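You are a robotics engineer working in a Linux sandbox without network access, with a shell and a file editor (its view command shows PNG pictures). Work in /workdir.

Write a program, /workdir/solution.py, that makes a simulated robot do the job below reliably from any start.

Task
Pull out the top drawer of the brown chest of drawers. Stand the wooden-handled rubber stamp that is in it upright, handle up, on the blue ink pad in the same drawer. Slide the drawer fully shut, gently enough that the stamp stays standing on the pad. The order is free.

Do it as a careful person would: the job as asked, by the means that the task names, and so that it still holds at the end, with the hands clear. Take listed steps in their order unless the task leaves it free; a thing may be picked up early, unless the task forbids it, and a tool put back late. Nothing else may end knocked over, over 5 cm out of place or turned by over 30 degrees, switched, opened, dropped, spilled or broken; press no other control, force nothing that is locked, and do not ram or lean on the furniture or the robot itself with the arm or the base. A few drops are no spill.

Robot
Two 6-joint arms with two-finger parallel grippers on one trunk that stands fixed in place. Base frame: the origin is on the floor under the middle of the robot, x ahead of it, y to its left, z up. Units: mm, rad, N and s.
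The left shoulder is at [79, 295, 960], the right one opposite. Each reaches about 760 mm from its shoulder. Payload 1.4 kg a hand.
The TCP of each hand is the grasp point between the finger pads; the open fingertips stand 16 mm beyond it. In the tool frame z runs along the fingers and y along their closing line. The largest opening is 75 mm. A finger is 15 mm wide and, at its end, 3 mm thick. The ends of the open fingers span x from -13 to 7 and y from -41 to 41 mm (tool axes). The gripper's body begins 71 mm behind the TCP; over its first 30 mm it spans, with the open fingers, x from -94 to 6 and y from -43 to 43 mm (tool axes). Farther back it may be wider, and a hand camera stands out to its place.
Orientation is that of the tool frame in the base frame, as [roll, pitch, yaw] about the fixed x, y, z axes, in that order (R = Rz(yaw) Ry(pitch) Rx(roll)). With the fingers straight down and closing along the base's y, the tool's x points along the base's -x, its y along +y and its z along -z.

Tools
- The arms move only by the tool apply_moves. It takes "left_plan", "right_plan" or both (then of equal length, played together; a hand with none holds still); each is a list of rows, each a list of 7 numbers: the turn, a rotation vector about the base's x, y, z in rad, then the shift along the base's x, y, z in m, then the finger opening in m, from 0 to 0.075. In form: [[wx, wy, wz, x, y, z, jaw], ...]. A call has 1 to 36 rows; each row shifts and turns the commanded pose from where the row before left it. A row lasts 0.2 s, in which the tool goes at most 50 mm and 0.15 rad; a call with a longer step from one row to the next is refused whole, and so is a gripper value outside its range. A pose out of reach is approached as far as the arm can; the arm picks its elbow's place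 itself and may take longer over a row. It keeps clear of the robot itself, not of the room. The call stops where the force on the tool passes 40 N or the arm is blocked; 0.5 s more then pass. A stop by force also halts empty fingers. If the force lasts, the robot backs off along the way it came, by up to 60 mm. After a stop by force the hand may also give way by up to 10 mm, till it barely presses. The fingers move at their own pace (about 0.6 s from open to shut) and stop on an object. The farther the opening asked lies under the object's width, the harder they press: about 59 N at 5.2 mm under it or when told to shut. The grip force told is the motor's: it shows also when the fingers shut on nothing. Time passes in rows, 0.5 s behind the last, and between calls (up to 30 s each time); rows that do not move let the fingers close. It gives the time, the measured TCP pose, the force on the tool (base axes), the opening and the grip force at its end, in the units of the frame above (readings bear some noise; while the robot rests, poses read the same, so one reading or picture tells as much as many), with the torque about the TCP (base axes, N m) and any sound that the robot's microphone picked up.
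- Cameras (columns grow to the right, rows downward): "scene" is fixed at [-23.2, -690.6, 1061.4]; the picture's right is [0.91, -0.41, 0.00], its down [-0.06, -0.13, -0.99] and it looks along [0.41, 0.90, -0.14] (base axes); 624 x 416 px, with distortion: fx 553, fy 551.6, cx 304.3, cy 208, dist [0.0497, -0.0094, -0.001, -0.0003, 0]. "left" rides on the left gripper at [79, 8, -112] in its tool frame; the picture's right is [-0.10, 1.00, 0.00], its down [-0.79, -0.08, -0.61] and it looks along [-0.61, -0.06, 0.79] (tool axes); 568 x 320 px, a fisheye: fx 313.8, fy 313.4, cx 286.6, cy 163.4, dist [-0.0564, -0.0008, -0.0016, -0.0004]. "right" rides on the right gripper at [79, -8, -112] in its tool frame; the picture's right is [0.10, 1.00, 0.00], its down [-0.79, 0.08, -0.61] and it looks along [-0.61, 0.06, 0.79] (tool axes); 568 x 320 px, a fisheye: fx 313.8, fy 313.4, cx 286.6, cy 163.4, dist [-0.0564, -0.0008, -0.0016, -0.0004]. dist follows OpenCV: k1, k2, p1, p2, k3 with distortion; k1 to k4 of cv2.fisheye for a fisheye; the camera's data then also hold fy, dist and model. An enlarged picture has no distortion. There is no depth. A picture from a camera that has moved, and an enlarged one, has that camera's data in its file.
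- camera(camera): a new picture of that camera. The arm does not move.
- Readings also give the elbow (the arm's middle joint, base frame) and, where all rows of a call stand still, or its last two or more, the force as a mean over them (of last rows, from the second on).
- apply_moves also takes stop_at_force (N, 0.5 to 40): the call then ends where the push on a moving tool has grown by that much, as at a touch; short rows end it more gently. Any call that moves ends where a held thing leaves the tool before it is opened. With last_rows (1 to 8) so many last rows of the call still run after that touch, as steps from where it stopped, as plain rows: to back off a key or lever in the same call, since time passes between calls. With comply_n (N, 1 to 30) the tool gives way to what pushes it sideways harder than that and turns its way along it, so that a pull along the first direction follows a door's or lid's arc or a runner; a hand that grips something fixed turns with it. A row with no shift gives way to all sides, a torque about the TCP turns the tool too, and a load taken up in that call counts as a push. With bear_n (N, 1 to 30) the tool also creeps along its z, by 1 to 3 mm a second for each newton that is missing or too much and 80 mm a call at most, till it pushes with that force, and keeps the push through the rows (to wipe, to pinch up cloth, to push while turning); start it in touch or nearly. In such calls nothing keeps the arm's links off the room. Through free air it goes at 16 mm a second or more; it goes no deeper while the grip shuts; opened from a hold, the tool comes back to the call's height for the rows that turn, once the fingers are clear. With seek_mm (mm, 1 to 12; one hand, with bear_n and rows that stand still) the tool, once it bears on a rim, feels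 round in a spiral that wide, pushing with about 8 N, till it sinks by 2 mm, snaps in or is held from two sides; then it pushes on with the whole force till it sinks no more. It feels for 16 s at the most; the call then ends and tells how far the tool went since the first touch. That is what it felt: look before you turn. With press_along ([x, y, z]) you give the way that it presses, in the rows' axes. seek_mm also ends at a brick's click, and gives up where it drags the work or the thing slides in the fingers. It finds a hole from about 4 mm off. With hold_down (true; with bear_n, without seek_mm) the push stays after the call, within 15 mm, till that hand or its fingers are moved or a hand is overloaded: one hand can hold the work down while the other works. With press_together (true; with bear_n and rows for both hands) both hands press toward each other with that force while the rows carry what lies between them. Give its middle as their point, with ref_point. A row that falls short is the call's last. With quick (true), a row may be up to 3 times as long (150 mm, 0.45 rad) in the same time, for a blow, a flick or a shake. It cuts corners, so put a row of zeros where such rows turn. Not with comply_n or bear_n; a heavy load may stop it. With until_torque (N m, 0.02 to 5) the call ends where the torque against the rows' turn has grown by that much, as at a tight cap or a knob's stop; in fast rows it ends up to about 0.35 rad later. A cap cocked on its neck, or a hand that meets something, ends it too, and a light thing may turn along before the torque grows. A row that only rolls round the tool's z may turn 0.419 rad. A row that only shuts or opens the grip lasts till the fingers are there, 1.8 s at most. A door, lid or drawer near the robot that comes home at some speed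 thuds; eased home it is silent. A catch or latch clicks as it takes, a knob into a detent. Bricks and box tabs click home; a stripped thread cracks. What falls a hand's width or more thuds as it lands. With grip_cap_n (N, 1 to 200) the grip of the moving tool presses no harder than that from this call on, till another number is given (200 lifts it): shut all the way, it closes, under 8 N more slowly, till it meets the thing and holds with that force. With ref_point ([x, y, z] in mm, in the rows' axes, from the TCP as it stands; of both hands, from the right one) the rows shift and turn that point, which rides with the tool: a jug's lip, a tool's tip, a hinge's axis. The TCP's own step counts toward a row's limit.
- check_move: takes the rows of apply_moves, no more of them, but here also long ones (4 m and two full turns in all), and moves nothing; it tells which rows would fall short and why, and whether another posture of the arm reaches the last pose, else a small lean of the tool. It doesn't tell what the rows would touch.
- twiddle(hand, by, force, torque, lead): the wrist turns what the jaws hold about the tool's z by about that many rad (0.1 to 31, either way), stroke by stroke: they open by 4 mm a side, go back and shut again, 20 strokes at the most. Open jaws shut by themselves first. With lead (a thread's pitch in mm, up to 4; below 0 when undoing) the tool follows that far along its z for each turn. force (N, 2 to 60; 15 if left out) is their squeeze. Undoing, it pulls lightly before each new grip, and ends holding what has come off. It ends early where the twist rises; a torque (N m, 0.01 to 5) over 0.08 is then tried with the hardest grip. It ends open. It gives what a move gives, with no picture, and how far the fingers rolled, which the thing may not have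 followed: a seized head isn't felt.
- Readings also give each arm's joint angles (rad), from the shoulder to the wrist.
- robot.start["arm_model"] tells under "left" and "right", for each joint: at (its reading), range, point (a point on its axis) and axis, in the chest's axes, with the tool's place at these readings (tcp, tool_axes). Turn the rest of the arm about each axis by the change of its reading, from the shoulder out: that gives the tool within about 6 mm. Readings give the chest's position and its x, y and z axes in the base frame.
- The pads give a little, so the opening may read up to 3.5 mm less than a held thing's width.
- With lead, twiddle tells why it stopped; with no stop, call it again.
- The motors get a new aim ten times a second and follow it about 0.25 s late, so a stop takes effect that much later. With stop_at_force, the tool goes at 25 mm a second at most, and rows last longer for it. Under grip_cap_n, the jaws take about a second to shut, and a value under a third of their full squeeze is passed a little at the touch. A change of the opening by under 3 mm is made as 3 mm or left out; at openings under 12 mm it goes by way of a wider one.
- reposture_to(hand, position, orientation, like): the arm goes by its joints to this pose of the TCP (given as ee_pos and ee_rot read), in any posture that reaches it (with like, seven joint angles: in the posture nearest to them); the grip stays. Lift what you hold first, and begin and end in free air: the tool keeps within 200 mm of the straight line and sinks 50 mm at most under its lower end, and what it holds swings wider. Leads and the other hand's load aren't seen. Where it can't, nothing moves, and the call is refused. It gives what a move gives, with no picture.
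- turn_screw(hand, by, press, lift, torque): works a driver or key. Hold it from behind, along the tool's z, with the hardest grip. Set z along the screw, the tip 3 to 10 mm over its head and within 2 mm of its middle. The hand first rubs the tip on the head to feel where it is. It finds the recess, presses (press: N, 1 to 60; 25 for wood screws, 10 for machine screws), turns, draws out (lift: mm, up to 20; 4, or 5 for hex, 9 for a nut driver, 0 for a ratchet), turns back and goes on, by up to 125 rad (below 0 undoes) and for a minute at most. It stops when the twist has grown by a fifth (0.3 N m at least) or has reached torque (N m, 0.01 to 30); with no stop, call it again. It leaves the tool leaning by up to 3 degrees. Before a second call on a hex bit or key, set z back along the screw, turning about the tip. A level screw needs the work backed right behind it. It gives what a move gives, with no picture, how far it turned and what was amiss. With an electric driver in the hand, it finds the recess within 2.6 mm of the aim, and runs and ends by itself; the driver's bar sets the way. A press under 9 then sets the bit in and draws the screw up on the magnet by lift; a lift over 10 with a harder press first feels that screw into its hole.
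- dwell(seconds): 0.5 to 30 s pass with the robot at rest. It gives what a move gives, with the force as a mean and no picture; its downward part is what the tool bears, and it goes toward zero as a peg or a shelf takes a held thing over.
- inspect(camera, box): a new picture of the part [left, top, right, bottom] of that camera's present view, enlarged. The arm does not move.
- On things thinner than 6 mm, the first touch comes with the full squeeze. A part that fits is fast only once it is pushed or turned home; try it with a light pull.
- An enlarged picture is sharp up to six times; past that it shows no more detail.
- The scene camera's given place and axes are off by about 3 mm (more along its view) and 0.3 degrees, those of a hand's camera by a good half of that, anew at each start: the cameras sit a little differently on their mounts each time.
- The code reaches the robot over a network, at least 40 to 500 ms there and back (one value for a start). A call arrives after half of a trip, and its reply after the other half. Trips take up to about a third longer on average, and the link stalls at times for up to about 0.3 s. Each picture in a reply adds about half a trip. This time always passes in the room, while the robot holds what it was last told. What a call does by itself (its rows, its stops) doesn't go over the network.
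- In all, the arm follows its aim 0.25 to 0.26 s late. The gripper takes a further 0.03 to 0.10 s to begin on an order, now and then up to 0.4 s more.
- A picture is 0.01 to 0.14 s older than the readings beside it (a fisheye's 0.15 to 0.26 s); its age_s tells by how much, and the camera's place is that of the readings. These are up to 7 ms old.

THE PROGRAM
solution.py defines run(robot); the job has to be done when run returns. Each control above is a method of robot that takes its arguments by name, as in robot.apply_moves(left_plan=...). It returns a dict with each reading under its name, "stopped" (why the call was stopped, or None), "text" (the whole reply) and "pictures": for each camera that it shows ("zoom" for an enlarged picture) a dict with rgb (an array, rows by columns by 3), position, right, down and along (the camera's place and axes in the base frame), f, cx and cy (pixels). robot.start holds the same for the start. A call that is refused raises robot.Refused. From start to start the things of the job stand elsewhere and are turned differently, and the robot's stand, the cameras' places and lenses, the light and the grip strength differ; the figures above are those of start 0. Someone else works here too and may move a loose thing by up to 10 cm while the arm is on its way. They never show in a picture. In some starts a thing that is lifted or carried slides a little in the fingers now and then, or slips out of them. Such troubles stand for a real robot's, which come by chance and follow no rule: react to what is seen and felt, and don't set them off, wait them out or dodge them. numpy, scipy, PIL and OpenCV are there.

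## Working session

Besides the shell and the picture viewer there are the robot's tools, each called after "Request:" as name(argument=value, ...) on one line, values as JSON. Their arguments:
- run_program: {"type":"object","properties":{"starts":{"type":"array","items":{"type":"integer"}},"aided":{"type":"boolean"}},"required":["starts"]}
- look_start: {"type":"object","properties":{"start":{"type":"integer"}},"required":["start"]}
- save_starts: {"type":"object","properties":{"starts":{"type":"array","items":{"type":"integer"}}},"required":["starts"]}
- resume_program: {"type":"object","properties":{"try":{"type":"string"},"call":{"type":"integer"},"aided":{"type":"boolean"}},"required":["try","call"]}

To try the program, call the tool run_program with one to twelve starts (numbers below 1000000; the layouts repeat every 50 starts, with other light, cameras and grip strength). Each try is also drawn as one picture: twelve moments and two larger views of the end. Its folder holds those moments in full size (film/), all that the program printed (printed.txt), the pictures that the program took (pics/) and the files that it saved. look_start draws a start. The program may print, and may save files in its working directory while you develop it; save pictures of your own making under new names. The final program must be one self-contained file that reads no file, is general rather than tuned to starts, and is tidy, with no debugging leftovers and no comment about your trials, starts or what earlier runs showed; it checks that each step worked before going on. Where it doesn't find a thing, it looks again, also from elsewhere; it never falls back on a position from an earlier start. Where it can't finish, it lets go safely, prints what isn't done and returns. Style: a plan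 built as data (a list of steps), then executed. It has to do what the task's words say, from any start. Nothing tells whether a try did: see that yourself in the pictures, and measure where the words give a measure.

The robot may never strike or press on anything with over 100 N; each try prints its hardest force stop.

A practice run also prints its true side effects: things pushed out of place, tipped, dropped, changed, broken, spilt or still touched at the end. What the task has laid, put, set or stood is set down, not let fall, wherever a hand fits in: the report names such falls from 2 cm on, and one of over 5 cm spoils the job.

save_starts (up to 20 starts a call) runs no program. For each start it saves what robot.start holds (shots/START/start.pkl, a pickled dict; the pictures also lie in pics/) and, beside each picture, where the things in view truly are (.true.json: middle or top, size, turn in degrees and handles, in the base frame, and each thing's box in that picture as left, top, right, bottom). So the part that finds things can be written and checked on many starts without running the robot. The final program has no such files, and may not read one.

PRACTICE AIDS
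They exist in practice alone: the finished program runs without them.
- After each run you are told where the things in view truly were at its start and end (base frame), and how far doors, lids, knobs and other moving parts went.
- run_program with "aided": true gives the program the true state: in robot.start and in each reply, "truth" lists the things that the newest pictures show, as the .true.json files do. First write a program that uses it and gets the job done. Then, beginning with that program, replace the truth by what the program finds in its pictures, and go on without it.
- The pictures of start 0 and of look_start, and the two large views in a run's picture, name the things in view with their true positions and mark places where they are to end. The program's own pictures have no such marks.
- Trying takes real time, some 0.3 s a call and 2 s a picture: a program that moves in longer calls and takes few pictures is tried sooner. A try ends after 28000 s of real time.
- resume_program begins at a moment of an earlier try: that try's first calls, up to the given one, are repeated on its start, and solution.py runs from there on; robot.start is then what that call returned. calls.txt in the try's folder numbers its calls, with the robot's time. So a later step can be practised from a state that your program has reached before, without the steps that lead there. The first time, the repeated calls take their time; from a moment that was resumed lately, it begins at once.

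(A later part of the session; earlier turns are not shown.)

```bash
cd /workdir/runs; for s in 0 17; do echo == $s; grep -v '^  ' 019_start$s/out.txt | cut -c1-190; done; tail -n 32 019_start22/out.txt | cut -c1-200
```

```text
== 0
STEP find the chest of drawers
STATE [592.1   6.3   1.4   0. ] False
STEP pull out the top drawer
hold knob right [   2. -201.  829.] [ 0.9  0.  -0.4] 157.20833333333331
hold knob left [   2. -201.  829.] [ 1.   0.  -0.3] 206.3646228937386
hold rim right [  41.5 -120.   892. ] [-0.   0.3 -0.9] 343.0
STATE [592.1   6.3   1.4 343. ] False
STEP find the stamp and the ink pad
close ink pad {'ink pad': np.float64(0.92)}
close stamp {'stamp': np.float64(0.82), 'ink pad': np.float64(0.95)}
STATE [592.1   6.3   1.4 343. ] (array([-250.9, -141.8,  835. ]), -51) (array([-135.2,   63.6,  782.5]), -161) [-217.9 -254.9  805. ]
STEP pick up the stamp
move right pad_goals merit -14 room 2 z [-0.1 -0.1 -1. ] [-0.1  0.2 -1. ] [-145.2   63.6  848.5] 0
see_stamp 0.97 0.97 [-3.8 -3.5  2.2]
see_stamp 0.97 0.92 [ 1.6 -2.3  0.3]
held 0.98 0.81 [ 0.  -1.   0.8] [0.1 0.8 0.2]
STATE [592.1   6.3   1.4 343. ] (array([-252.8, -145.5,  871.7]), -52) (array([-135.2,   63.6,  782.5]), -161) [-217.9 -254.9  805. ]
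STEP stand the stamp on the pad
move right floor_goals merit 53 room 30 z [-0.1 -0.1 -1. ] [ 0.1 -0.2 -1. ] [-148. -150.  835.] 0
held 0.94 0.8 [ 0.7  0.3 -0.6] [-0.3 -3.2 -0.4]
STATE [592.1   6.3   1.4 343. ] (array([-148., -150.,  835.]), 19) (array([-135.2,   63.6,  782.5]), -161) [-217.9 -254.9  805. ]
STEP see that the stamp stands on the felt
Could not see that the stamp stands on the felt: the stamp had to be set down on the way.
STEP find the stamp and the ink pad
close ink pad {'stamp': np.float64(0.83), 'ink pad': np.float64(0.96)}
close stamp {'stamp': np.float64(0.93)}
STATE [592.1   6.3   1.4 343. ] (array([-141.2, -153.5,  835. ]), 19) (array([-151.6,   59.6,  782.5]), 21) [-169.7 -321.3  805. ]
STEP pick up the stamp
move right pad_goals merit 26 room 30 z [ 0.1  0.3 -0.9] [ 0.1  0.3 -0.9] [-151.6   59.6  848.5] 0
see_stamp 0.9 1.0 [-3.5  5.3  2.3]
see_stamp 0.92 1.0 [-0.7 -2.2 -0.4]
held 0.94 0.94 [ 1.1 -0.1 -0. ] [-2.4  0.3  1.1]
STATE [592.1   6.3   1.4 343. ] (array([-144.3, -149.5,  870.6]), 20) (array([-151.6,   59.6,  782.5]), 21) [-169.7 -321.3  805. ]
STEP stand the stamp on the pad
move right pad_goals merit 30 room 30 z [ 0.1  0.3 -0.9] [ 0.1  0.3 -0.9] [-151.6   59.6  848.5] 0
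held 0.94 0.94 [ 0.5 -0.4 -0.6] [ 0.1 -0.   0.3]
see_pad 0.96 0.53 [-7.   2.4  0.2]
STATE [592.1   6.3   1.4 343. ] (array([-158.5,   62.1,  848.5]), 21) (array([-158.5,   62.1,  782.5]), 21) [-169.7 -321.3  805. ]
STEP see that the stamp stands on the felt
check 0.92 0.99 0.5 [7.5 1.7 2.8] [ 1.4 -0.6]
see_pad 0.93 0.5 [-2.5 -1.6 -2.6]
RESULT [1.6 1.8 2.8] -16.832182594131005
STATE [592.1   6.3   1.4 343. ] (array([-158.5,   62.1,  848.5]), 21) (array([-158.5,   62.1,  782.5]), 21) [-169.7 -321.3  805. ]
STEP slide the drawer shut
hold rim left [ 41.5 200.  892. ] [ 0.  -0.3 -0.9] 128.625
hold face left [  9. 120. 830.] [ 1.   0.  -0.3] 0.0
STATE [592.1   6.3   1.4   0. ] False
STEP take the hands clear
STATE [592.1   6.3   1.4   0. ] False
The stamp stands on the ink pad and the drawer is shut.
== 17
STEP find the chest of drawers
STATE [635.   93.1  -1.2   0. ] False
STEP pull out the top drawer
hold knob left [   2. -201.  829.] [ 1.  -0.  -0.3] 228.66666666666666
hold rim right [  41.5 -240.   892. ] [ 0.   0.3 -0.9] 343.0
STATE [635.   93.1  -1.2 343. ] False
STEP find the stamp and the ink pad
close ink pad {'ink pad': np.float64(0.97)}
close stamp {'stamp': np.float64(0.94), 'ink pad': np.float64(0.81)}
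STATE [635.   93.1  -1.2 343. ] (array([  8.8, -34.6, 835. ]), 108) (array([-83.5, 189.6, 782.5]), 27) [ -49.5 -227.2  805. ]
STEP pick up the stamp
Could not pick up the stamp: no hand can take the stamp to the pad.
STEP find the stamp and the ink pad
close ink pad {'ink pad': np.float64(0.95)}
close stamp {'stamp': np.float64(0.92), 'ink pad': np.float64(0.69)}
STATE [635.   93.1  -1.2 343. ] (array([  3. , -37.5, 835. ]), 108) (array([-84.4, 192.8, 782.5]), 27) [ -79.2 -245.1  805. ]
STEP pick up the stamp
move left floor_goals merit 12 room 3 z [ 0.9 -0.  -0.5] [ 0.1 -0.9 -0.5] [-148.   50.  835.] 0
see_stamp 0.9 1.0 [-9.   3.1 13.2]
see_stamp 0.93 0.97 [ 0.6  4.  -2.3]
see_stamp 0.92 1.0 [-1.6 -1.9  1.1]
held 0.93 0.95 [-1.5  0.1 -2.1] [ 3.3 -2.3 -1.7]
STATE [635.   93.1  -1.2 343. ] (array([-10.3, -30.6, 873.3]), 109) (array([-84.4, 192.8, 782.5]), 27) [ -79.2 -245.1  805. ]
STEP stand the stamp on the pad
move left pad_goals merit -24 room 2 z [ 0.9 -0.  -0.5] [ 0.2  0.8 -0.5] [-94.4 192.8 848.5] -19
held 0.91 0.95 [ 0.1 -0.4 -0.2] [-0.7  0.4 -0.1]
see_pad 0.9 0.17 [-2.1 -1.9 -0.4]
STATE [635.   93.1  -1.2 343. ] (array([-96.4, 190.9, 848.5]), -173) (array([-86.4, 190.9, 782.5]), 29) [ -79.2 -245.1  805. ]
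STEP see that the stamp stands on the felt
check 0.87 0.99 1.1 [5.5 6.  2.7] [-1.9  2.3]
see_pad 0.95 0.46 [-1.  -4.4 -0. ]
RESULT [-5.1  4.8  2.8] -4.413875952386025
STATE [635.   93.1  -1.2 343. ] (array([-96.4, 190.9, 848.5]), -173) (array([-86.4, 190.9, 782.5]), 29) [ -79.2 -245.1  805. ]
STEP slide the drawer shut
hold rim right [  41.5 -240.   892. ] [ 0.   0.3 -0.9] 171.5
hold face left [  9. -60. 830.] [ 1.  -0.  -0.3] 0.0
STATE [635.   93.1  -1.2   0. ] False
STEP take the hands clear
STATE [635.   93.1  -1.2   0. ] False
The stamp stands on the ink pad and the drawer is shut.
  79 t=199 r grip/release/move_drawer n=2 at [471.5 -65.1 889.5] off [ 1.  -1.2 -0.7] F [-0.8 -0.5 -0.2] w 74.4  
  80 t=201 r trace/glide/release n=9 at [473.8 -89.3 956.6] off [ 0.3 -1.1 -1.1] F [-5.2 -2.1 -2.7] w 74.4  
hold face left [  9. -60. 830.] [ 1.   0.  -0.3] 0.0
  81 t=206 r trace/park/travel n=17 at [ 225.6 -301.7 1069.9] off [-0.  -1.7  1.3] F [1.4 1.1 3.6] w 74.4  
  82 t=214 l trace/travel/take_drawer n=29 at [ 401.4 -160.9  841.8] off [ 0.7 -0.7  0.8] F [-0.6  4.4  2.2] w 0.0  
  83 t=216 l trace/glide/take_drawer n=6 at [ 429.1 -159.8  833.4] off [-10.1  -0.3   3.4] F [-8.6  7.8  4. ] w 0.0  
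  84 t=219 l slide/move_drawer/shut_drawer n=13 at [ 474.9 -156.8  833.6] off [35.7  2.7  3.6] F [-20.9  10.7   4.3] w 0.0  
  85 t=222 l slide/move_drawer/shut_drawer n=9 at [ 518.2 -155.5  834.5] off [79.   4.   4.5] F [-19.5   5.6   2.1] w 0.0  
  86 t=224 l slide/move_drawer/shut_drawer n=3 at [ 525.3 -155.4  834.5] off [86.1  4.1  4.5] F [-20.1   6.7   1.4] w 0.0  
  87 t=225 l slide/ease_home/move_drawer n=4 at [ 527.3 -154.7  835. ] off [88.1  4.8  5. ] F [-14.9  -2.1  -0.7] w 0.0  
  88 t=227 l slide/ease_home/move_drawer n=4 at [ 530.8 -154.1  835.2] off [91.6  5.4  5.2] F [-19.4   3.8   1.2] w 0.0  
  89 t=228 l slide/ease_home/move_drawer n=3 at [ 537.8 -153.9  835.5] off [98.6  5.6  5.5] F [-19.9   2.3   0.4] w 0.0  
  90 t=229 l slide/ease_home/move_drawer n=3 at [ 537.5 -157.3  829.5] off [98.3  2.2 -0.5] F [-4.7  3.7  0.9] w 0.0 stopped in row 3 (left hand): the force on the tool passed its limit at 40 N (the r
Could not slide the drawer shut: the left arm was stopped (stopped in row 3 (left hand): the force on the tool passed its limit at 40 N (the readings are from after the stop); the commanded pose is no
  91 t=230 l relax/let_go/run n=1 at [ 536.9 -158.1  829.7] off [-0.6 -0.8  0.2] F [-0.5 -0.9 -0.6] w 0.0  
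  92 t=232 l grip/release/let_go n=2 at [ 536.9 -158.1  829.7] off [ 0. -0.  0.] F [ 0.8 -2.2 -0.1] w 0.0  
  93 t=234 l trace/glide/release n=6 at [ 501.9 -154.5  840.1] off [ 3.3  3.8 -1.1] F [ 5.1 -6.9 -0.4] w 0.0  
STEP slide the drawer shut
hold face left [  9.   0. 830.] [ 1.   0.  -0.3] 0.0
  94 t=236 l trace/travel/take_drawer n=3 at [501.6 -94.5 841.4] off [3.7 3.9 0.4] F [ 3.5 -5.2 -3. ] w 0.0  
  95 t=237 l settle/take_drawer/move_drawer n=2 at [498.  -95.8 840.9] off [ 0.1  2.6 -0.1] F [ 2.2 -2.2 -2.9] w 0.0  
  96 t=239 l trace/glide/take_drawer n=7 at [536.9 -94.9 839.6] off [0.5 2.7 9.6] F [-8.7  6.5  3.8] w 0.0  
  97 t=242 l slide/ease_home/move_drawer n=9 at [539.6 -91.4 840.4] off [ 3.2  6.2 10.4] F [-17.8   5.6   3.5] w 0.0  
  98 t=243 l slide/ease_home/move_drawer n=3 at [540.1 -90.9 840.6] off [ 3.7  6.7 10.6] F [-18.    2.6   2.1] w 0.0  
  99 t=245 l relax/move_drawer/shut_drawer n=4 at [536.8 -94.3 840.4] off [ 0.4  3.3 10.4] F [-1.4 -2.  -0.9] w 0.0  
  100 t=246 l grip/release/move_drawer n=2 at [536.8 -94.3 840.3] off [ 0.  -0.  -0.1] F [-1.4 -2.5  0.5] w 0.0  
  101 t=248 l trace/glide/release n=6 at [501.  -90.5 849.1] off [ 2.8  5.7 -1.4] F [ 3.5 -4.  -1.4] w 0.0  
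STATE [539.8 -97.6   1.1   0. ] False
STEP take the hands clear
  102 t=254 l trace/park/withdraw n=24 at [ 229.3  301.8 1073.1] off [3.7 1.8 4.5] F [ 1.4 -1.1  1.7] w 0.0  
STATE [539.8 -97.6   1.1   0. ] False
The stamp stands on the ink pad and the drawer is shut.
```

Request:
run_program(starts=[1,3,4,5,6,18,25,26,27,28,29,24], aided=true)

```text
start 1: the program ran to its end; ended at 269 s after 111 calls; force stops 0; side effects: none; picture: runs/020_start1/film.png
truly, at the start (base frame, mm): top chest drawer middle [805.0, -50.0, 810.0], slid to 0.0 (shut 0.0, open 343.0); heel strap middle [700.0, 230.0, 1015.0], turned to 0.0 degrees (shut 0.0, open 150.0); heel strap middle [700.0, 140.0, 1015.0], turned to 0.0 degrees (shut 0.0, open 150.0); right finished sandal middle [751.0, 229.0, 991.0], turned 0.0 degrees; left finished sandal middle [751.0, 141.0, 991.0], turned 0.0 degrees
truly, at the end (base frame, mm): top chest drawer middle [462.0, -50.0, 810.0], slid to 343.0 (shut 0.0, open 343.0); size stamp middle [381.0, 89.0, 808.0], turned -163.0 degrees; ink pad middle [548.0, 166.0, 777.0], turned 136.0 degrees; tape measure middle [436.0, -140.0, 803.0], turned -70.0 degrees
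truly, parts that move: top chest drawer slides from 0 (shut) to 343 (open) mm: 0 at the start, 0 to 343 on the way, 343 at the end; heel strap turns from 0 (shut) to 150 (open) degrees: 0 at the start, 0 to 0 on the way, 0 at the end; heel strap turns from 0 (shut) to 150 (open) degrees: 0 at the start, 0 to 0 on the way, 0 at the end; second chest drawer slides from 0 (shut) to 343 (open) mm: 0 at the start, 0 to 0 on the way, 0 at the end; kitchen scale tare button slides from 0 (shut) to 2 (open) mm: -0 at the start, -0 to -0 on the way, -0 at the end
Could not pick up the stamp: no hand can take the stamp to the pad.
Could not pick up the stamp: no hand can take the stamp to the pad.
Could not pick up the stamp: no hand can take the stamp to the pad.
Could not pick up the stamp: no hand can take the stamp to the pad.
Could not stand the stamp on the pad: no hand can take the stamp to the pad.
Could not pick up the stamp: no hand can take the stamp to the pad.
Not done: find the stamp and the ink pad; pick up the stamp; stand the stamp on the pad; see that the stamp stands on the felt; slide the drawer shut; take the hands clear

start 3: the program ran to its end; ended at 305 s after 115 calls; force stops 0; side effects: none; picture: runs/020_start3/film.png
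truly, at the start (base frame, mm): top chest drawer middle [755.0, -50.0, 810.0], slid to 0.0 (shut 0.0, open 343.0); heel strap middle [650.0, 230.0, 1015.0], turned to 0.0 degrees (shut 0.0, open 150.0); heel strap middle [650.0, 140.0, 1015.0], turned to 0.0 degrees (shut 0.0, open 150.0); right finished sandal middle [701.0, 229.0, 991.0], turned 0.0 degrees; left finished sandal middle [701.0, 141.0, 991.0], turned 0.0 degrees
truly, at the end (base frame, mm): top chest drawer middle [755.0, -50.0, 810.0], slid to -0.0 (shut 0.0, open 343.0); size stamp middle [845.0, 142.0, 822.0], turned -12.0 degrees; ink pad middle [843.0, 179.0, 777.0], turned -11.0 degrees; heel strap middle [650.0, 230.0, 1015.0], turned to 0.0 degrees (shut 0.0, open 150.0)
truly, parts that move: top chest drawer slides from 0 (shut) to 343 (open) mm: 0 at the start, 0 to 343 on the way, -0 at the end; heel strap turns from 0 (shut) to 150 (open) degrees: 0 at the start, 0 to 0 on the way, 0 at the end; heel strap turns from 0 (shut) to 150 (open) degrees: 0 at the start, 0 to 0 on the way, 0 at the end; heel strap turns from 0 (shut) to 150 (open) degrees: 0 at the start, 0 to 0 on the way, 0 at the end; second chest drawer slides from 0 (shut) to 343 (open) mm: 0 at the start, 0 to 0 on the way, 0 at the end; kitchen scale tare button slides from 0 (shut) to 2 (open) mm: -0 at the start, -0 to -0 on the way, -0 at the end
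RESULT [7.7 0.1 0.6] -14.121342452171397
The stamp stands on the ink pad and the drawer is shut.

start 4: the program ran to its end; ended at 216 s after 76 calls; force stops 0; side effects: stamp tipped; picture: runs/020_start4/film.png
truly, at the start (base frame, mm): top chest drawer middle [710.0, -710.0, 810.0], slid to 0.0 (shut 0.0, open 343.0); marker pen middle [467.0, -849.0, 959.0], turned -125.0 degrees
truly, at the end (base frame, mm): top chest drawer middle [468.0, -468.0, 810.0], slid to 343.0 (shut 0.0, open 343.0); size stamp middle [432.0, -434.0, 784.0], turned -115.0 degrees; ink pad middle [723.0, -459.0, 777.0], turned 140.0 degrees
truly, parts that move: top chest drawer slides from 0 (shut) to 343 (open) mm: 0 at the start, 0 to 343 on the way, 343 at the end; heel strap turns from 0 (shut) to 150 (open) degrees: 0 at the start, 0 to 0 on the way, 0 at the end; heel strap turns from 0 (shut) to 150 (open) degrees: 0 at the start, 0 to 0 on the way, 0 at the end; second chest drawer slides from 0 (shut) to 343 (open) mm: 0 at the start, 0 to 0 on the way, 0 at the end; kitchen scale tare button slides from 0 (shut) to 2 (open) mm: -0 at the start, -0 to -0 on the way, -0 at the end; heel strap turns from 0 (shut) to 150 (open) degrees: 0 at the start, 0 to 0 on the way, 0 at the end
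Could not pick up the stamp: the stamp is not where it was.
Could not pick up the stamp: no hand can take the stamp to the pad.
Could not pick up the stamp: no hand can take the stamp to the pad.
Could not pick up the stamp: no hand can take the stamp to the pad.
Could not pick up the stamp: no hand can take the stamp to the pad.
Not done: find the stamp and the ink pad; pick up the stamp; stand the stamp on the pad; see that the stamp stands on the felt; slide the drawer shut; take the hands clear

start 5: the program ran to its end; ended at 164 s after 61 calls; force stops 0; side effects: none; picture: runs/020_start5/film.png
truly, at the start (base frame, mm): top chest drawer middle [710.0, -215.0, 810.0], slid to 0.0 (shut 0.0, open 343.0); marker pen middle [467.0, -354.0, 959.0], turned -125.0 degrees; index card middle [629.0, -247.0, 951.0], turned -135.0 degrees; kitchen scale tare button middle [494.0, -473.0, 969.0], slid to -0.0 (shut 0.0, open 2.0)
truly, at the end (base frame, mm): top chest drawer middle [568.0, -73.0, 810.0], slid to 201.3 (shut 0.0, open 343.0); size stamp middle [641.0, -259.0, 808.0], turned -125.0 degrees; ink pad middle [726.0, -66.0, 777.0], turned 98.0 degrees; marker pen middle [467.0, -354.0, 959.0], turned -125.0 degrees; kitchen scale tare button middle [494.0, -473.0, 969.0], slid to -0.0 (shut 0.0, open 2.0); bundle of vamps middle [223.0, -676.0, 964.0], turned -45.0 degrees; tape measure middle [511.0, -369.0, 803.0], turned -115.0 degrees; index card middle [629.0, -247.0, 951.0], turned -135.0 degrees; kitchen scale middle [594.0, -495.0, 959.0], turned -135.0 degrees
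truly, parts that move: top chest drawer slides from 0 (shut) to 343 (open) mm: 0 at the start, 0 to 201.3 on the way, 201.3 at the end; kitchen scale tare button slides from 0 (shut) to 2 (open) mm: -0 at the start, -0 to -0 on the way, -0 at the end; heel strap turns from 0 (shut) to 150 (open) degrees: 0 at the start, 0 to 0 on the way, 0 at the end; heel strap turns from 0 (shut) to 150 (open) degrees: 0 at the start, 0 to 0 on the way, 0 at the end; second chest drawer slides from 0 (shut) to 343 (open) mm: 0 at the start, 0 to 0 on the way, 0 at the end; heel strap turns from 0 (shut) to 150 (open) degrees: 0 at the start, 0 to 0 on the way, 0 at the end
Could not find the stamp and the ink pad: no hand can look there.
Could not find the stamp and the ink pad: the ink pad is nowhere in sight.
Could not find the stamp and the ink pad: no hand can look there.
Not done: find the stamp and the ink pad; pick up the stamp; stand the stamp on the pad; see that the stamp stands on the felt; slide the drawer shut; take the hands clear

start 6: the program ran to its end; ended at 208 s after 92 calls; force stops 0; side effects: none; picture: runs/020_start6/film.png
truly, at the start (base frame, mm): top chest drawer middle [755.0, -100.0, 810.0], slid to 0.0 (shut 0.0, open 343.0); heel strap middle [650.0, 90.0, 1015.0], turned to 0.0 degrees (shut 0.0, open 150.0); heel strap middle [650.0, 180.0, 1015.0], turned to 0.0 degrees (shut 0.0, open 150.0); left finished sandal middle [701.0, 91.0, 991.0], turned 0.0 degrees; right finished sandal middle [701.0, 179.0, 991.0], turned 0.0 degrees; index card middle [720.0, -180.0, 951.0], turned -90.0 degrees
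truly, at the end (base frame, mm): top chest drawer middle [755.0, -100.0, 810.0], slid to -0.0 (shut 0.0, open 343.0); size stamp middle [724.0, 31.0, 822.0], turned 4.0 degrees; ink pad middle [716.0, 68.0, 777.0], turned 13.0 degrees; heel strap middle [650.0, 180.0, 1015.0], turned to 0.0 degrees (shut 0.0, open 150.0)
truly, parts that move: top chest drawer slides from 0 (shut) to 343 (open) mm: 0 at the start, 0 to 343 on the way, -0 at the end; heel strap turns from 0 (shut) to 150 (open) degrees: 0 at the start, 0 to 0 on the way, 0 at the end; heel strap turns from 0 (shut) to 150 (open) degrees: 0 at the start, 0 to 0 on the way, 0 at the end; heel strap turns from 0 (shut) to 150 (open) degrees: 0 at the start, 0 to 0 on the way, 0 at the end; second chest drawer slides from 0 (shut) to 343 (open) mm: 0 at the start, 0 to 0 on the way, 0 at the end; kitchen scale tare button slides from 0 (shut) to 2 (open) mm: -0 at the start, -0 to -0 on the way, -0 at the end
RESULT [0.  0.3 2.5] -14.16944499362759
The stamp stands on the ink pad and the drawer is shut.

start 18: the program ran to its end; ended at 189 s after 71 calls; force stops 0; side effects: none; picture: runs/020_start18/film.png
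truly, at the start (base frame, mm): top chest drawer middle [710.0, -215.0, 810.0], slid to 0.0 (shut 0.0, open 343.0); marker pen middle [467.0, -354.0, 959.0], turned -125.0 degrees; index card middle [629.0, -247.0, 951.0], turned -135.0 degrees; kitchen scale tare button middle [494.0, -473.0, 969.0], slid to -0.0 (shut 0.0, open 2.0)
truly, at the end (base frame, mm): top chest drawer middle [549.0, -54.0, 810.0], slid to 228.6 (shut 0.0, open 343.0); size stamp middle [558.0, -181.0, 808.0], turned 109.0 degrees; ink pad middle [716.0, -76.0, 777.0], turned -2.0 degrees; marker pen middle [467.0, -354.0, 959.0], turned -125.0 degrees; tape measure middle [378.0, -236.0, 803.0], turned -115.0 degrees; bundle of vamps middle [223.0, -676.0, 964.0], turned -45.0 degrees; index card middle [629.0, -247.0, 951.0], turned -135.0 degrees; kitchen scale middle [594.0, -495.0, 959.0], turned -135.0 degrees
truly, parts that move: top chest drawer slides from 0 (shut) to 343 (open) mm: 0 at the start, 0 to 228.6 on the way, 228.6 at the end; kitchen scale tare button slides from 0 (shut) to 2 (open) mm: -0 at the start, -0 to -0 on the way, -0 at the end; heel strap turns from 0 (shut) to 150 (open) degrees: 0 at the start, 0 to 0 on the way, 0 at the end; heel strap turns from 0 (shut) to 150 (open) degrees: 0 at the start, 0 to 0 on the way, 0 at the end; second chest drawer slides from 0 (shut) to 343 (open) mm: 0 at the start, 0 to 0 on the way, 0 at the end; heel strap turns from 0 (shut) to 150 (open) degrees: 0 at the start, 0 to 0 on the way, 0 at the end
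Could not pick up the stamp: no hand can take the stamp to the pad.
Could not pick up the stamp: no hand can take the stamp to the pad.
Could not pick up the stamp: no hand can take the stamp to the pad.
Could not pick up the stamp: no hand can take the stamp to the pad.
Could not pick up the stamp: no hand can take the stamp to the pad.
Not done: find the stamp and the ink pad; pick up the stamp; stand the stamp on the pad; see that the stamp stands on the felt; slide the drawer shut; take the hands clear

start 25: the program ran to its end; ended at 235 s after 102 calls; force stops 0; side effects: none; picture: runs/020_start25/film.png
truly, at the start (base frame, mm): top chest drawer middle [705.0, 0.0, 810.0], slid to 0.0 (shut 0.0, open 343.0); heel strap middle [600.0, 280.0, 1015.0], turned to 0.0 degrees (shut 0.0, open 150.0); heel strap middle [600.0, 190.0, 1015.0], turned to 0.0 degrees (shut 0.0, open 150.0); right finished sandal middle [651.0, 279.0, 991.0], turned 0.0 degrees; left finished sandal middle [651.0, 191.0, 991.0], turned 0.0 degrees; index card middle [670.0, -80.0, 951.0], turned -90.0 degrees; marker pen middle [630.0, -270.0, 959.0], turned -80.0 degrees
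truly, at the end (base frame, mm): top chest drawer middle [705.0, 0.0, 810.0], slid to -0.0 (shut 0.0, open 343.0); size stamp middle [824.0, 47.0, 822.0], turned -100.0 degrees; ink pad middle [793.0, 55.0, 777.0], turned 72.0 degrees; heel strap middle [600.0, 280.0, 1015.0], turned to 0.0 degrees (shut 0.0, open 150.0); heel strap middle [600.0, 190.0, 1015.0], turned to 0.0 degrees (shut 0.0, open 150.0); marker pen middle [630.0, -270.0, 959.0], turned -80.0 degrees; right finished sandal middle [651.0, 279.0, 991.0], turned 0.0 degrees
truly, parts that move: top chest drawer slides from 0 (shut) to 343 (open) mm: 0 at the start, 0 to 343 on the way, -0 at the end; heel strap turns from 0 (shut) to 150 (open) degrees: 0 at the start, 0 to 0 on the way, 0 at the end; heel strap turns from 0 (shut) to 150 (open) degrees: 0 at the start, 0 to 0 on the way, 0 at the end; second chest drawer slides from 0 (shut) to 343 (open) mm: 0 at the start, 0 to 0 on the way, 0 at the end; kitchen scale tare button slides from 0 (shut) to 2 (open) mm: -0 at the start, -0 to -0 on the way, -0 at the end
RESULT [0.2 5.3 0.2] -9.494123341067773
The stamp stands on the ink pad and the drawer is shut.

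start 26: the program ran to its end; ended at 259 s after 100 calls; force stops 0; side effects: none; picture: runs/020_start26/film.png
truly, at the start (base frame, mm): top chest drawer middle [805.0, -50.0, 810.0], slid to 0.0 (shut 0.0, open 343.0); heel strap middle [700.0, 230.0, 1015.0], turned to 0.0 degrees (shut 0.0, open 150.0); heel strap middle [700.0, 140.0, 1015.0], turned to 0.0 degrees (shut 0.0, open 150.0); right finished sandal middle [751.0, 229.0, 991.0], turned 0.0 degrees; left finished sandal middle [751.0, 141.0, 991.0], turned 0.0 degrees
truly, at the end (base frame, mm): top chest drawer middle [462.0, -50.0, 810.0], slid to 343.0 (shut 0.0, open 343.0); size stamp middle [382.0, -31.0, 808.0], turned 95.0 degrees; ink pad middle [491.0, 160.0, 777.0], turned -21.0 degrees; tape measure middle [435.0, -115.0, 803.0], turned -70.0 degrees
truly, parts that move: top chest drawer slides from 0 (shut) to 343 (open) mm: 0 at the start, 0 to 343 on the way, 343 at the end; heel strap turns from 0 (shut) to 150 (open) degrees: 0 at the start, 0 to 0 on the way, 0 at the end; heel strap turns from 0 (shut) to 150 (open) degrees: 0 at the start, 0 to 0 on the way, 0 at the end; second chest drawer slides from 0 (shut) to 343 (open) mm: 0 at the start, 0 to 0 on the way, 0 at the end; kitchen scale tare button slides from 0 (shut) to 2 (open) mm: -0 at the start, -0 to -0 on the way, -0 at the end
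Could not pick up the stamp: no hand can take the stamp to the pad.
Could not pick up the stamp: no hand can take the stamp to the pad.
Could not pick up the stamp: no hand can take the stamp to the pad.
Could not pick up the stamp: no hand can take the stamp to the pad.
Could not pick up the stamp: no hand can take the stamp to the pad.
Not done: find the stamp and the ink pad; pick up the stamp; stand the stamp on the pad; see that the stamp stands on the felt; slide the drawer shut; take the hands clear

start 27: the program ran to its end; ended at 401 s after 160 calls; force stops 0; side effects: none; picture: runs/020_start27/film.png
truly, at the start (base frame, mm): top chest drawer middle [755.0, 0.0, 810.0], slid to 0.0 (shut 0.0, open 343.0); heel strap middle [650.0, 280.0, 1015.0], turned to 0.0 degrees (shut 0.0, open 150.0); heel strap middle [650.0, 190.0, 1015.0], turned to 0.0 degrees (shut 0.0, open 150.0); right finished sandal middle [701.0, 279.0, 991.0], turned 0.0 degrees; left finished sandal middle [701.0, 191.0, 991.0], turned 0.0 degrees; index card middle [720.0, -80.0, 951.0], turned -90.0 degrees; marker pen middle [680.0, -270.0, 959.0], turned -80.0 degrees
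truly, at the end (base frame, mm): top chest drawer middle [412.0, 0.0, 810.0], slid to 343.0 (shut 0.0, open 343.0); size stamp middle [472.0, -5.0, 808.0], turned -153.0 degrees; ink pad middle [494.0, 149.0, 777.0], turned -152.0 degrees; tape measure middle [463.0, -250.0, 803.0], turned -70.0 degrees; heel strap middle [650.0, 280.0, 1015.0], turned to 0.0 degrees (shut 0.0, open 150.0)
truly, parts that move: top chest drawer slides from 0 (shut) to 343 (open) mm: 0 at the start, 0 to 343 on the way, 343 at the end; heel strap turns from 0 (shut) to 150 (open) degrees: 0 at the start, 0 to 0 on the way, 0 at the end; heel strap turns from 0 (shut) to 150 (open) degrees: 0 at the start, 0 to 0 on the way, 0 at the end; second chest drawer slides from 0 (shut) to 343 (open) mm: 0 at the start, 0 to 0 on the way, 0 at the end; heel strap turns from 0 (shut) to 150 (open) degrees: 0 at the start, 0 to 0 on the way, 0 at the end; kitchen scale tare button slides from 0 (shut) to 2 (open) mm: -0 at the start, -0 to -0 on the way, -0 at the end
Could not pull out the top drawer: the left arm was stopped (stopped in row 4 (left hand): the arm was blocked (hand on something outside); the commanded pose is now the measured one).
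Could not pick up the stamp: something holds the left hand back.
Could not pick up the stamp: something holds the left hand back.
Could not see that the stamp stands on the felt: the stamp had to be set down on the way.
Could not pick up the stamp: something holds the left hand back.
Could not pick up the stamp: something holds the left hand back.
Could not pick up the stamp: something holds the left hand back.
Not done: find the stamp and the ink pad; pick up the stamp; stand the stamp on the pad; see that the stamp stands on the felt; slide the drawer shut; take the hands clear

start 28: the program ran to its end; ended at 214 s after 99 calls; force stops 0; side effects: none; picture: runs/020_start28/film.png
truly, at the start (base frame, mm): top chest drawer middle [755.0, -100.0, 810.0], slid to 0.0 (shut 0.0, open 343.0); heel strap middle [650.0, 180.0, 1015.0], turned to 0.0 degrees (shut 0.0, open 150.0); heel strap middle [650.0, 90.0, 1015.0], turned to 0.0 degrees (shut 0.0, open 150.0); right finished sandal middle [701.0, 179.0, 991.0], turned 0.0 degrees; left finished sandal middle [701.0, 91.0, 991.0], turned 0.0 degrees
truly, at the end (base frame, mm): top chest drawer middle [755.0, -100.0, 810.0], slid to -0.0 (shut 0.0, open 343.0); size stamp middle [686.0, 177.0, 822.0], turned 90.0 degrees; ink pad middle [725.0, 176.0, 777.0], turned -90.0 degrees; heel strap middle [650.0, 180.0, 1015.0], turned to 0.0 degrees (shut 0.0, open 150.0)
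truly, parts that move: top chest drawer slides from 0 (shut) to 343 (open) mm: 0 at the start, 0 to 343 on the way, -0 at the end; heel strap turns from 0 (shut) to 150 (open) degrees: 0 at the start, 0 to 0 on the way, 0 at the end; heel strap turns from 0 (shut) to 150 (open) degrees: 0 at the start, 0 to 0 on the way, 0 at the end; heel strap turns from 0 (shut) to 150 (open) degrees: 0 at the start, 0 to 0 on the way, 0 at the end; second chest drawer slides from 0 (shut) to 343 (open) mm: 0 at the start, 0 to 0 on the way, 0 at the end
RESULT [-2.9 -2.1 -1.9] -16.894593538322816
The stamp stands on the ink pad and the drawer is shut.

start 29: the program ran to its end; ended at 310 s after 137 calls; force stops 0; side effects: none; picture: runs/020_start29/film.png
truly, at the start (base frame, mm): top chest drawer middle [755.0, -50.0, 810.0], slid to 0.0 (shut 0.0, open 343.0); heel strap middle [650.0, 230.0, 1015.0], turned to 0.0 degrees (shut 0.0, open 150.0); heel strap middle [650.0, 140.0, 1015.0], turned to 0.0 degrees (shut 0.0, open 150.0); right finished sandal middle [701.0, 229.0, 991.0], turned 0.0 degrees; left finished sandal middle [701.0, 141.0, 991.0], turned 0.0 degrees; index card middle [720.0, -130.0, 951.0], turned -90.0 degrees; marker pen middle [680.0, -320.0, 959.0], turned -80.0 degrees
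truly, at the end (base frame, mm): top chest drawer middle [755.0, -50.0, 810.0], slid to -0.0 (shut 0.0, open 343.0); size stamp middle [748.0, 102.0, 822.0], turned 141.0 degrees; ink pad middle [776.0, 124.0, 777.0], turned -38.0 degrees; heel strap middle [650.0, 230.0, 1015.0], turned to 0.0 degrees (shut 0.0, open 150.0)
truly, parts that move: top chest drawer slides from 0 (shut) to 343 (open) mm: 0 at the start, 0 to 343 on the way, -0 at the end; heel strap turns from 0 (shut) to 150 (open) degrees: 0 at the start, 0 to 0 on the way, 0 at the end; heel strap turns from 0 (shut) to 150 (open) degrees: 0 at the start, 0 to 0 on the way, 0 at the end; heel strap turns from 0 (shut) to 150 (open) degrees: 0 at the start, 0 to 0 on the way, 0 at the end; second chest drawer slides from 0 (shut) to 343 (open) mm: 0 at the start, 0 to 0 on the way, 0 at the end; kitchen scale tare button slides from 0 (shut) to 2 (open) mm: -0 at the start, -0 to -0 on the way, -0 at the end
Could not stand the stamp on the pad: the right arm does not reach that far.
RESULT [ 7.5 -3.3 -0.4] -14.29438394848691
The stamp stands on the ink pad and the drawer is shut.

start 24: the program ran to its end; ended at 28 s after 10 calls; force stops 0; side effects: none; picture: runs/020_start24/film.png
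truly, at the start (base frame, mm): top chest drawer middle [705.0, -100.0, 810.0], slid to 0.0 (shut 0.0, open 343.0); heel strap middle [600.0, 180.0, 1015.0], turned to 0.0 degrees (shut 0.0, open 150.0); heel strap middle [600.0, 90.0, 1015.0], turned to 0.0 degrees (shut 0.0, open 150.0); right finished sandal middle [651.0, 179.0, 991.0], turned 0.0 degrees; left finished sandal middle [651.0, 91.0, 991.0], turned 0.0 degrees; index card middle [670.0, -180.0, 951.0], turned -90.0 degrees; marker pen middle [630.0, -370.0, 959.0], turned -80.0 degrees
truly, at the end (base frame, mm): top chest drawer middle [705.0, -100.0, 810.0], slid to -0.0 (shut 0.0, open 343.0); heel strap middle [600.0, 180.0, 1015.0], turned to 0.0 degrees (shut 0.0, open 150.0); marker pen middle [630.0, -370.0, 959.0], turned -80.0 degrees; heel strap middle [600.0, 90.0, 1015.0], turned to 0.0 degrees (shut 0.0, open 150.0)
truly, parts that move: top chest drawer slides from 0 (shut) to 343 (open) mm: 0 at the start, 0 to 0 on the way, -0 at the end; heel strap turns from 0 (shut) to 150 (open) degrees: 0 at the start, 0 to 0 on the way, 0 at the end; heel strap turns from 0 (shut) to 150 (open) degrees: 0 at the start, 0 to 0 on the way, 0 at the end; second chest drawer slides from 0 (shut) to 343 (open) mm: 0 at the start, 0 to 0 on the way, 0 at the end
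Could not pull out the top drawer: something holds the right hand back.
Could not pull out the top drawer: something holds the right hand back.
Could not pull out the top drawer: something holds the right hand back.
Could not pull out the top drawer: something holds the right hand back.
Not done: pull out the top drawer; find the stamp and the ink pad; pick up the stamp; stand the stamp on the pad; see that the stamp stands on the felt; slide the drawer shut; take the hands clear
```

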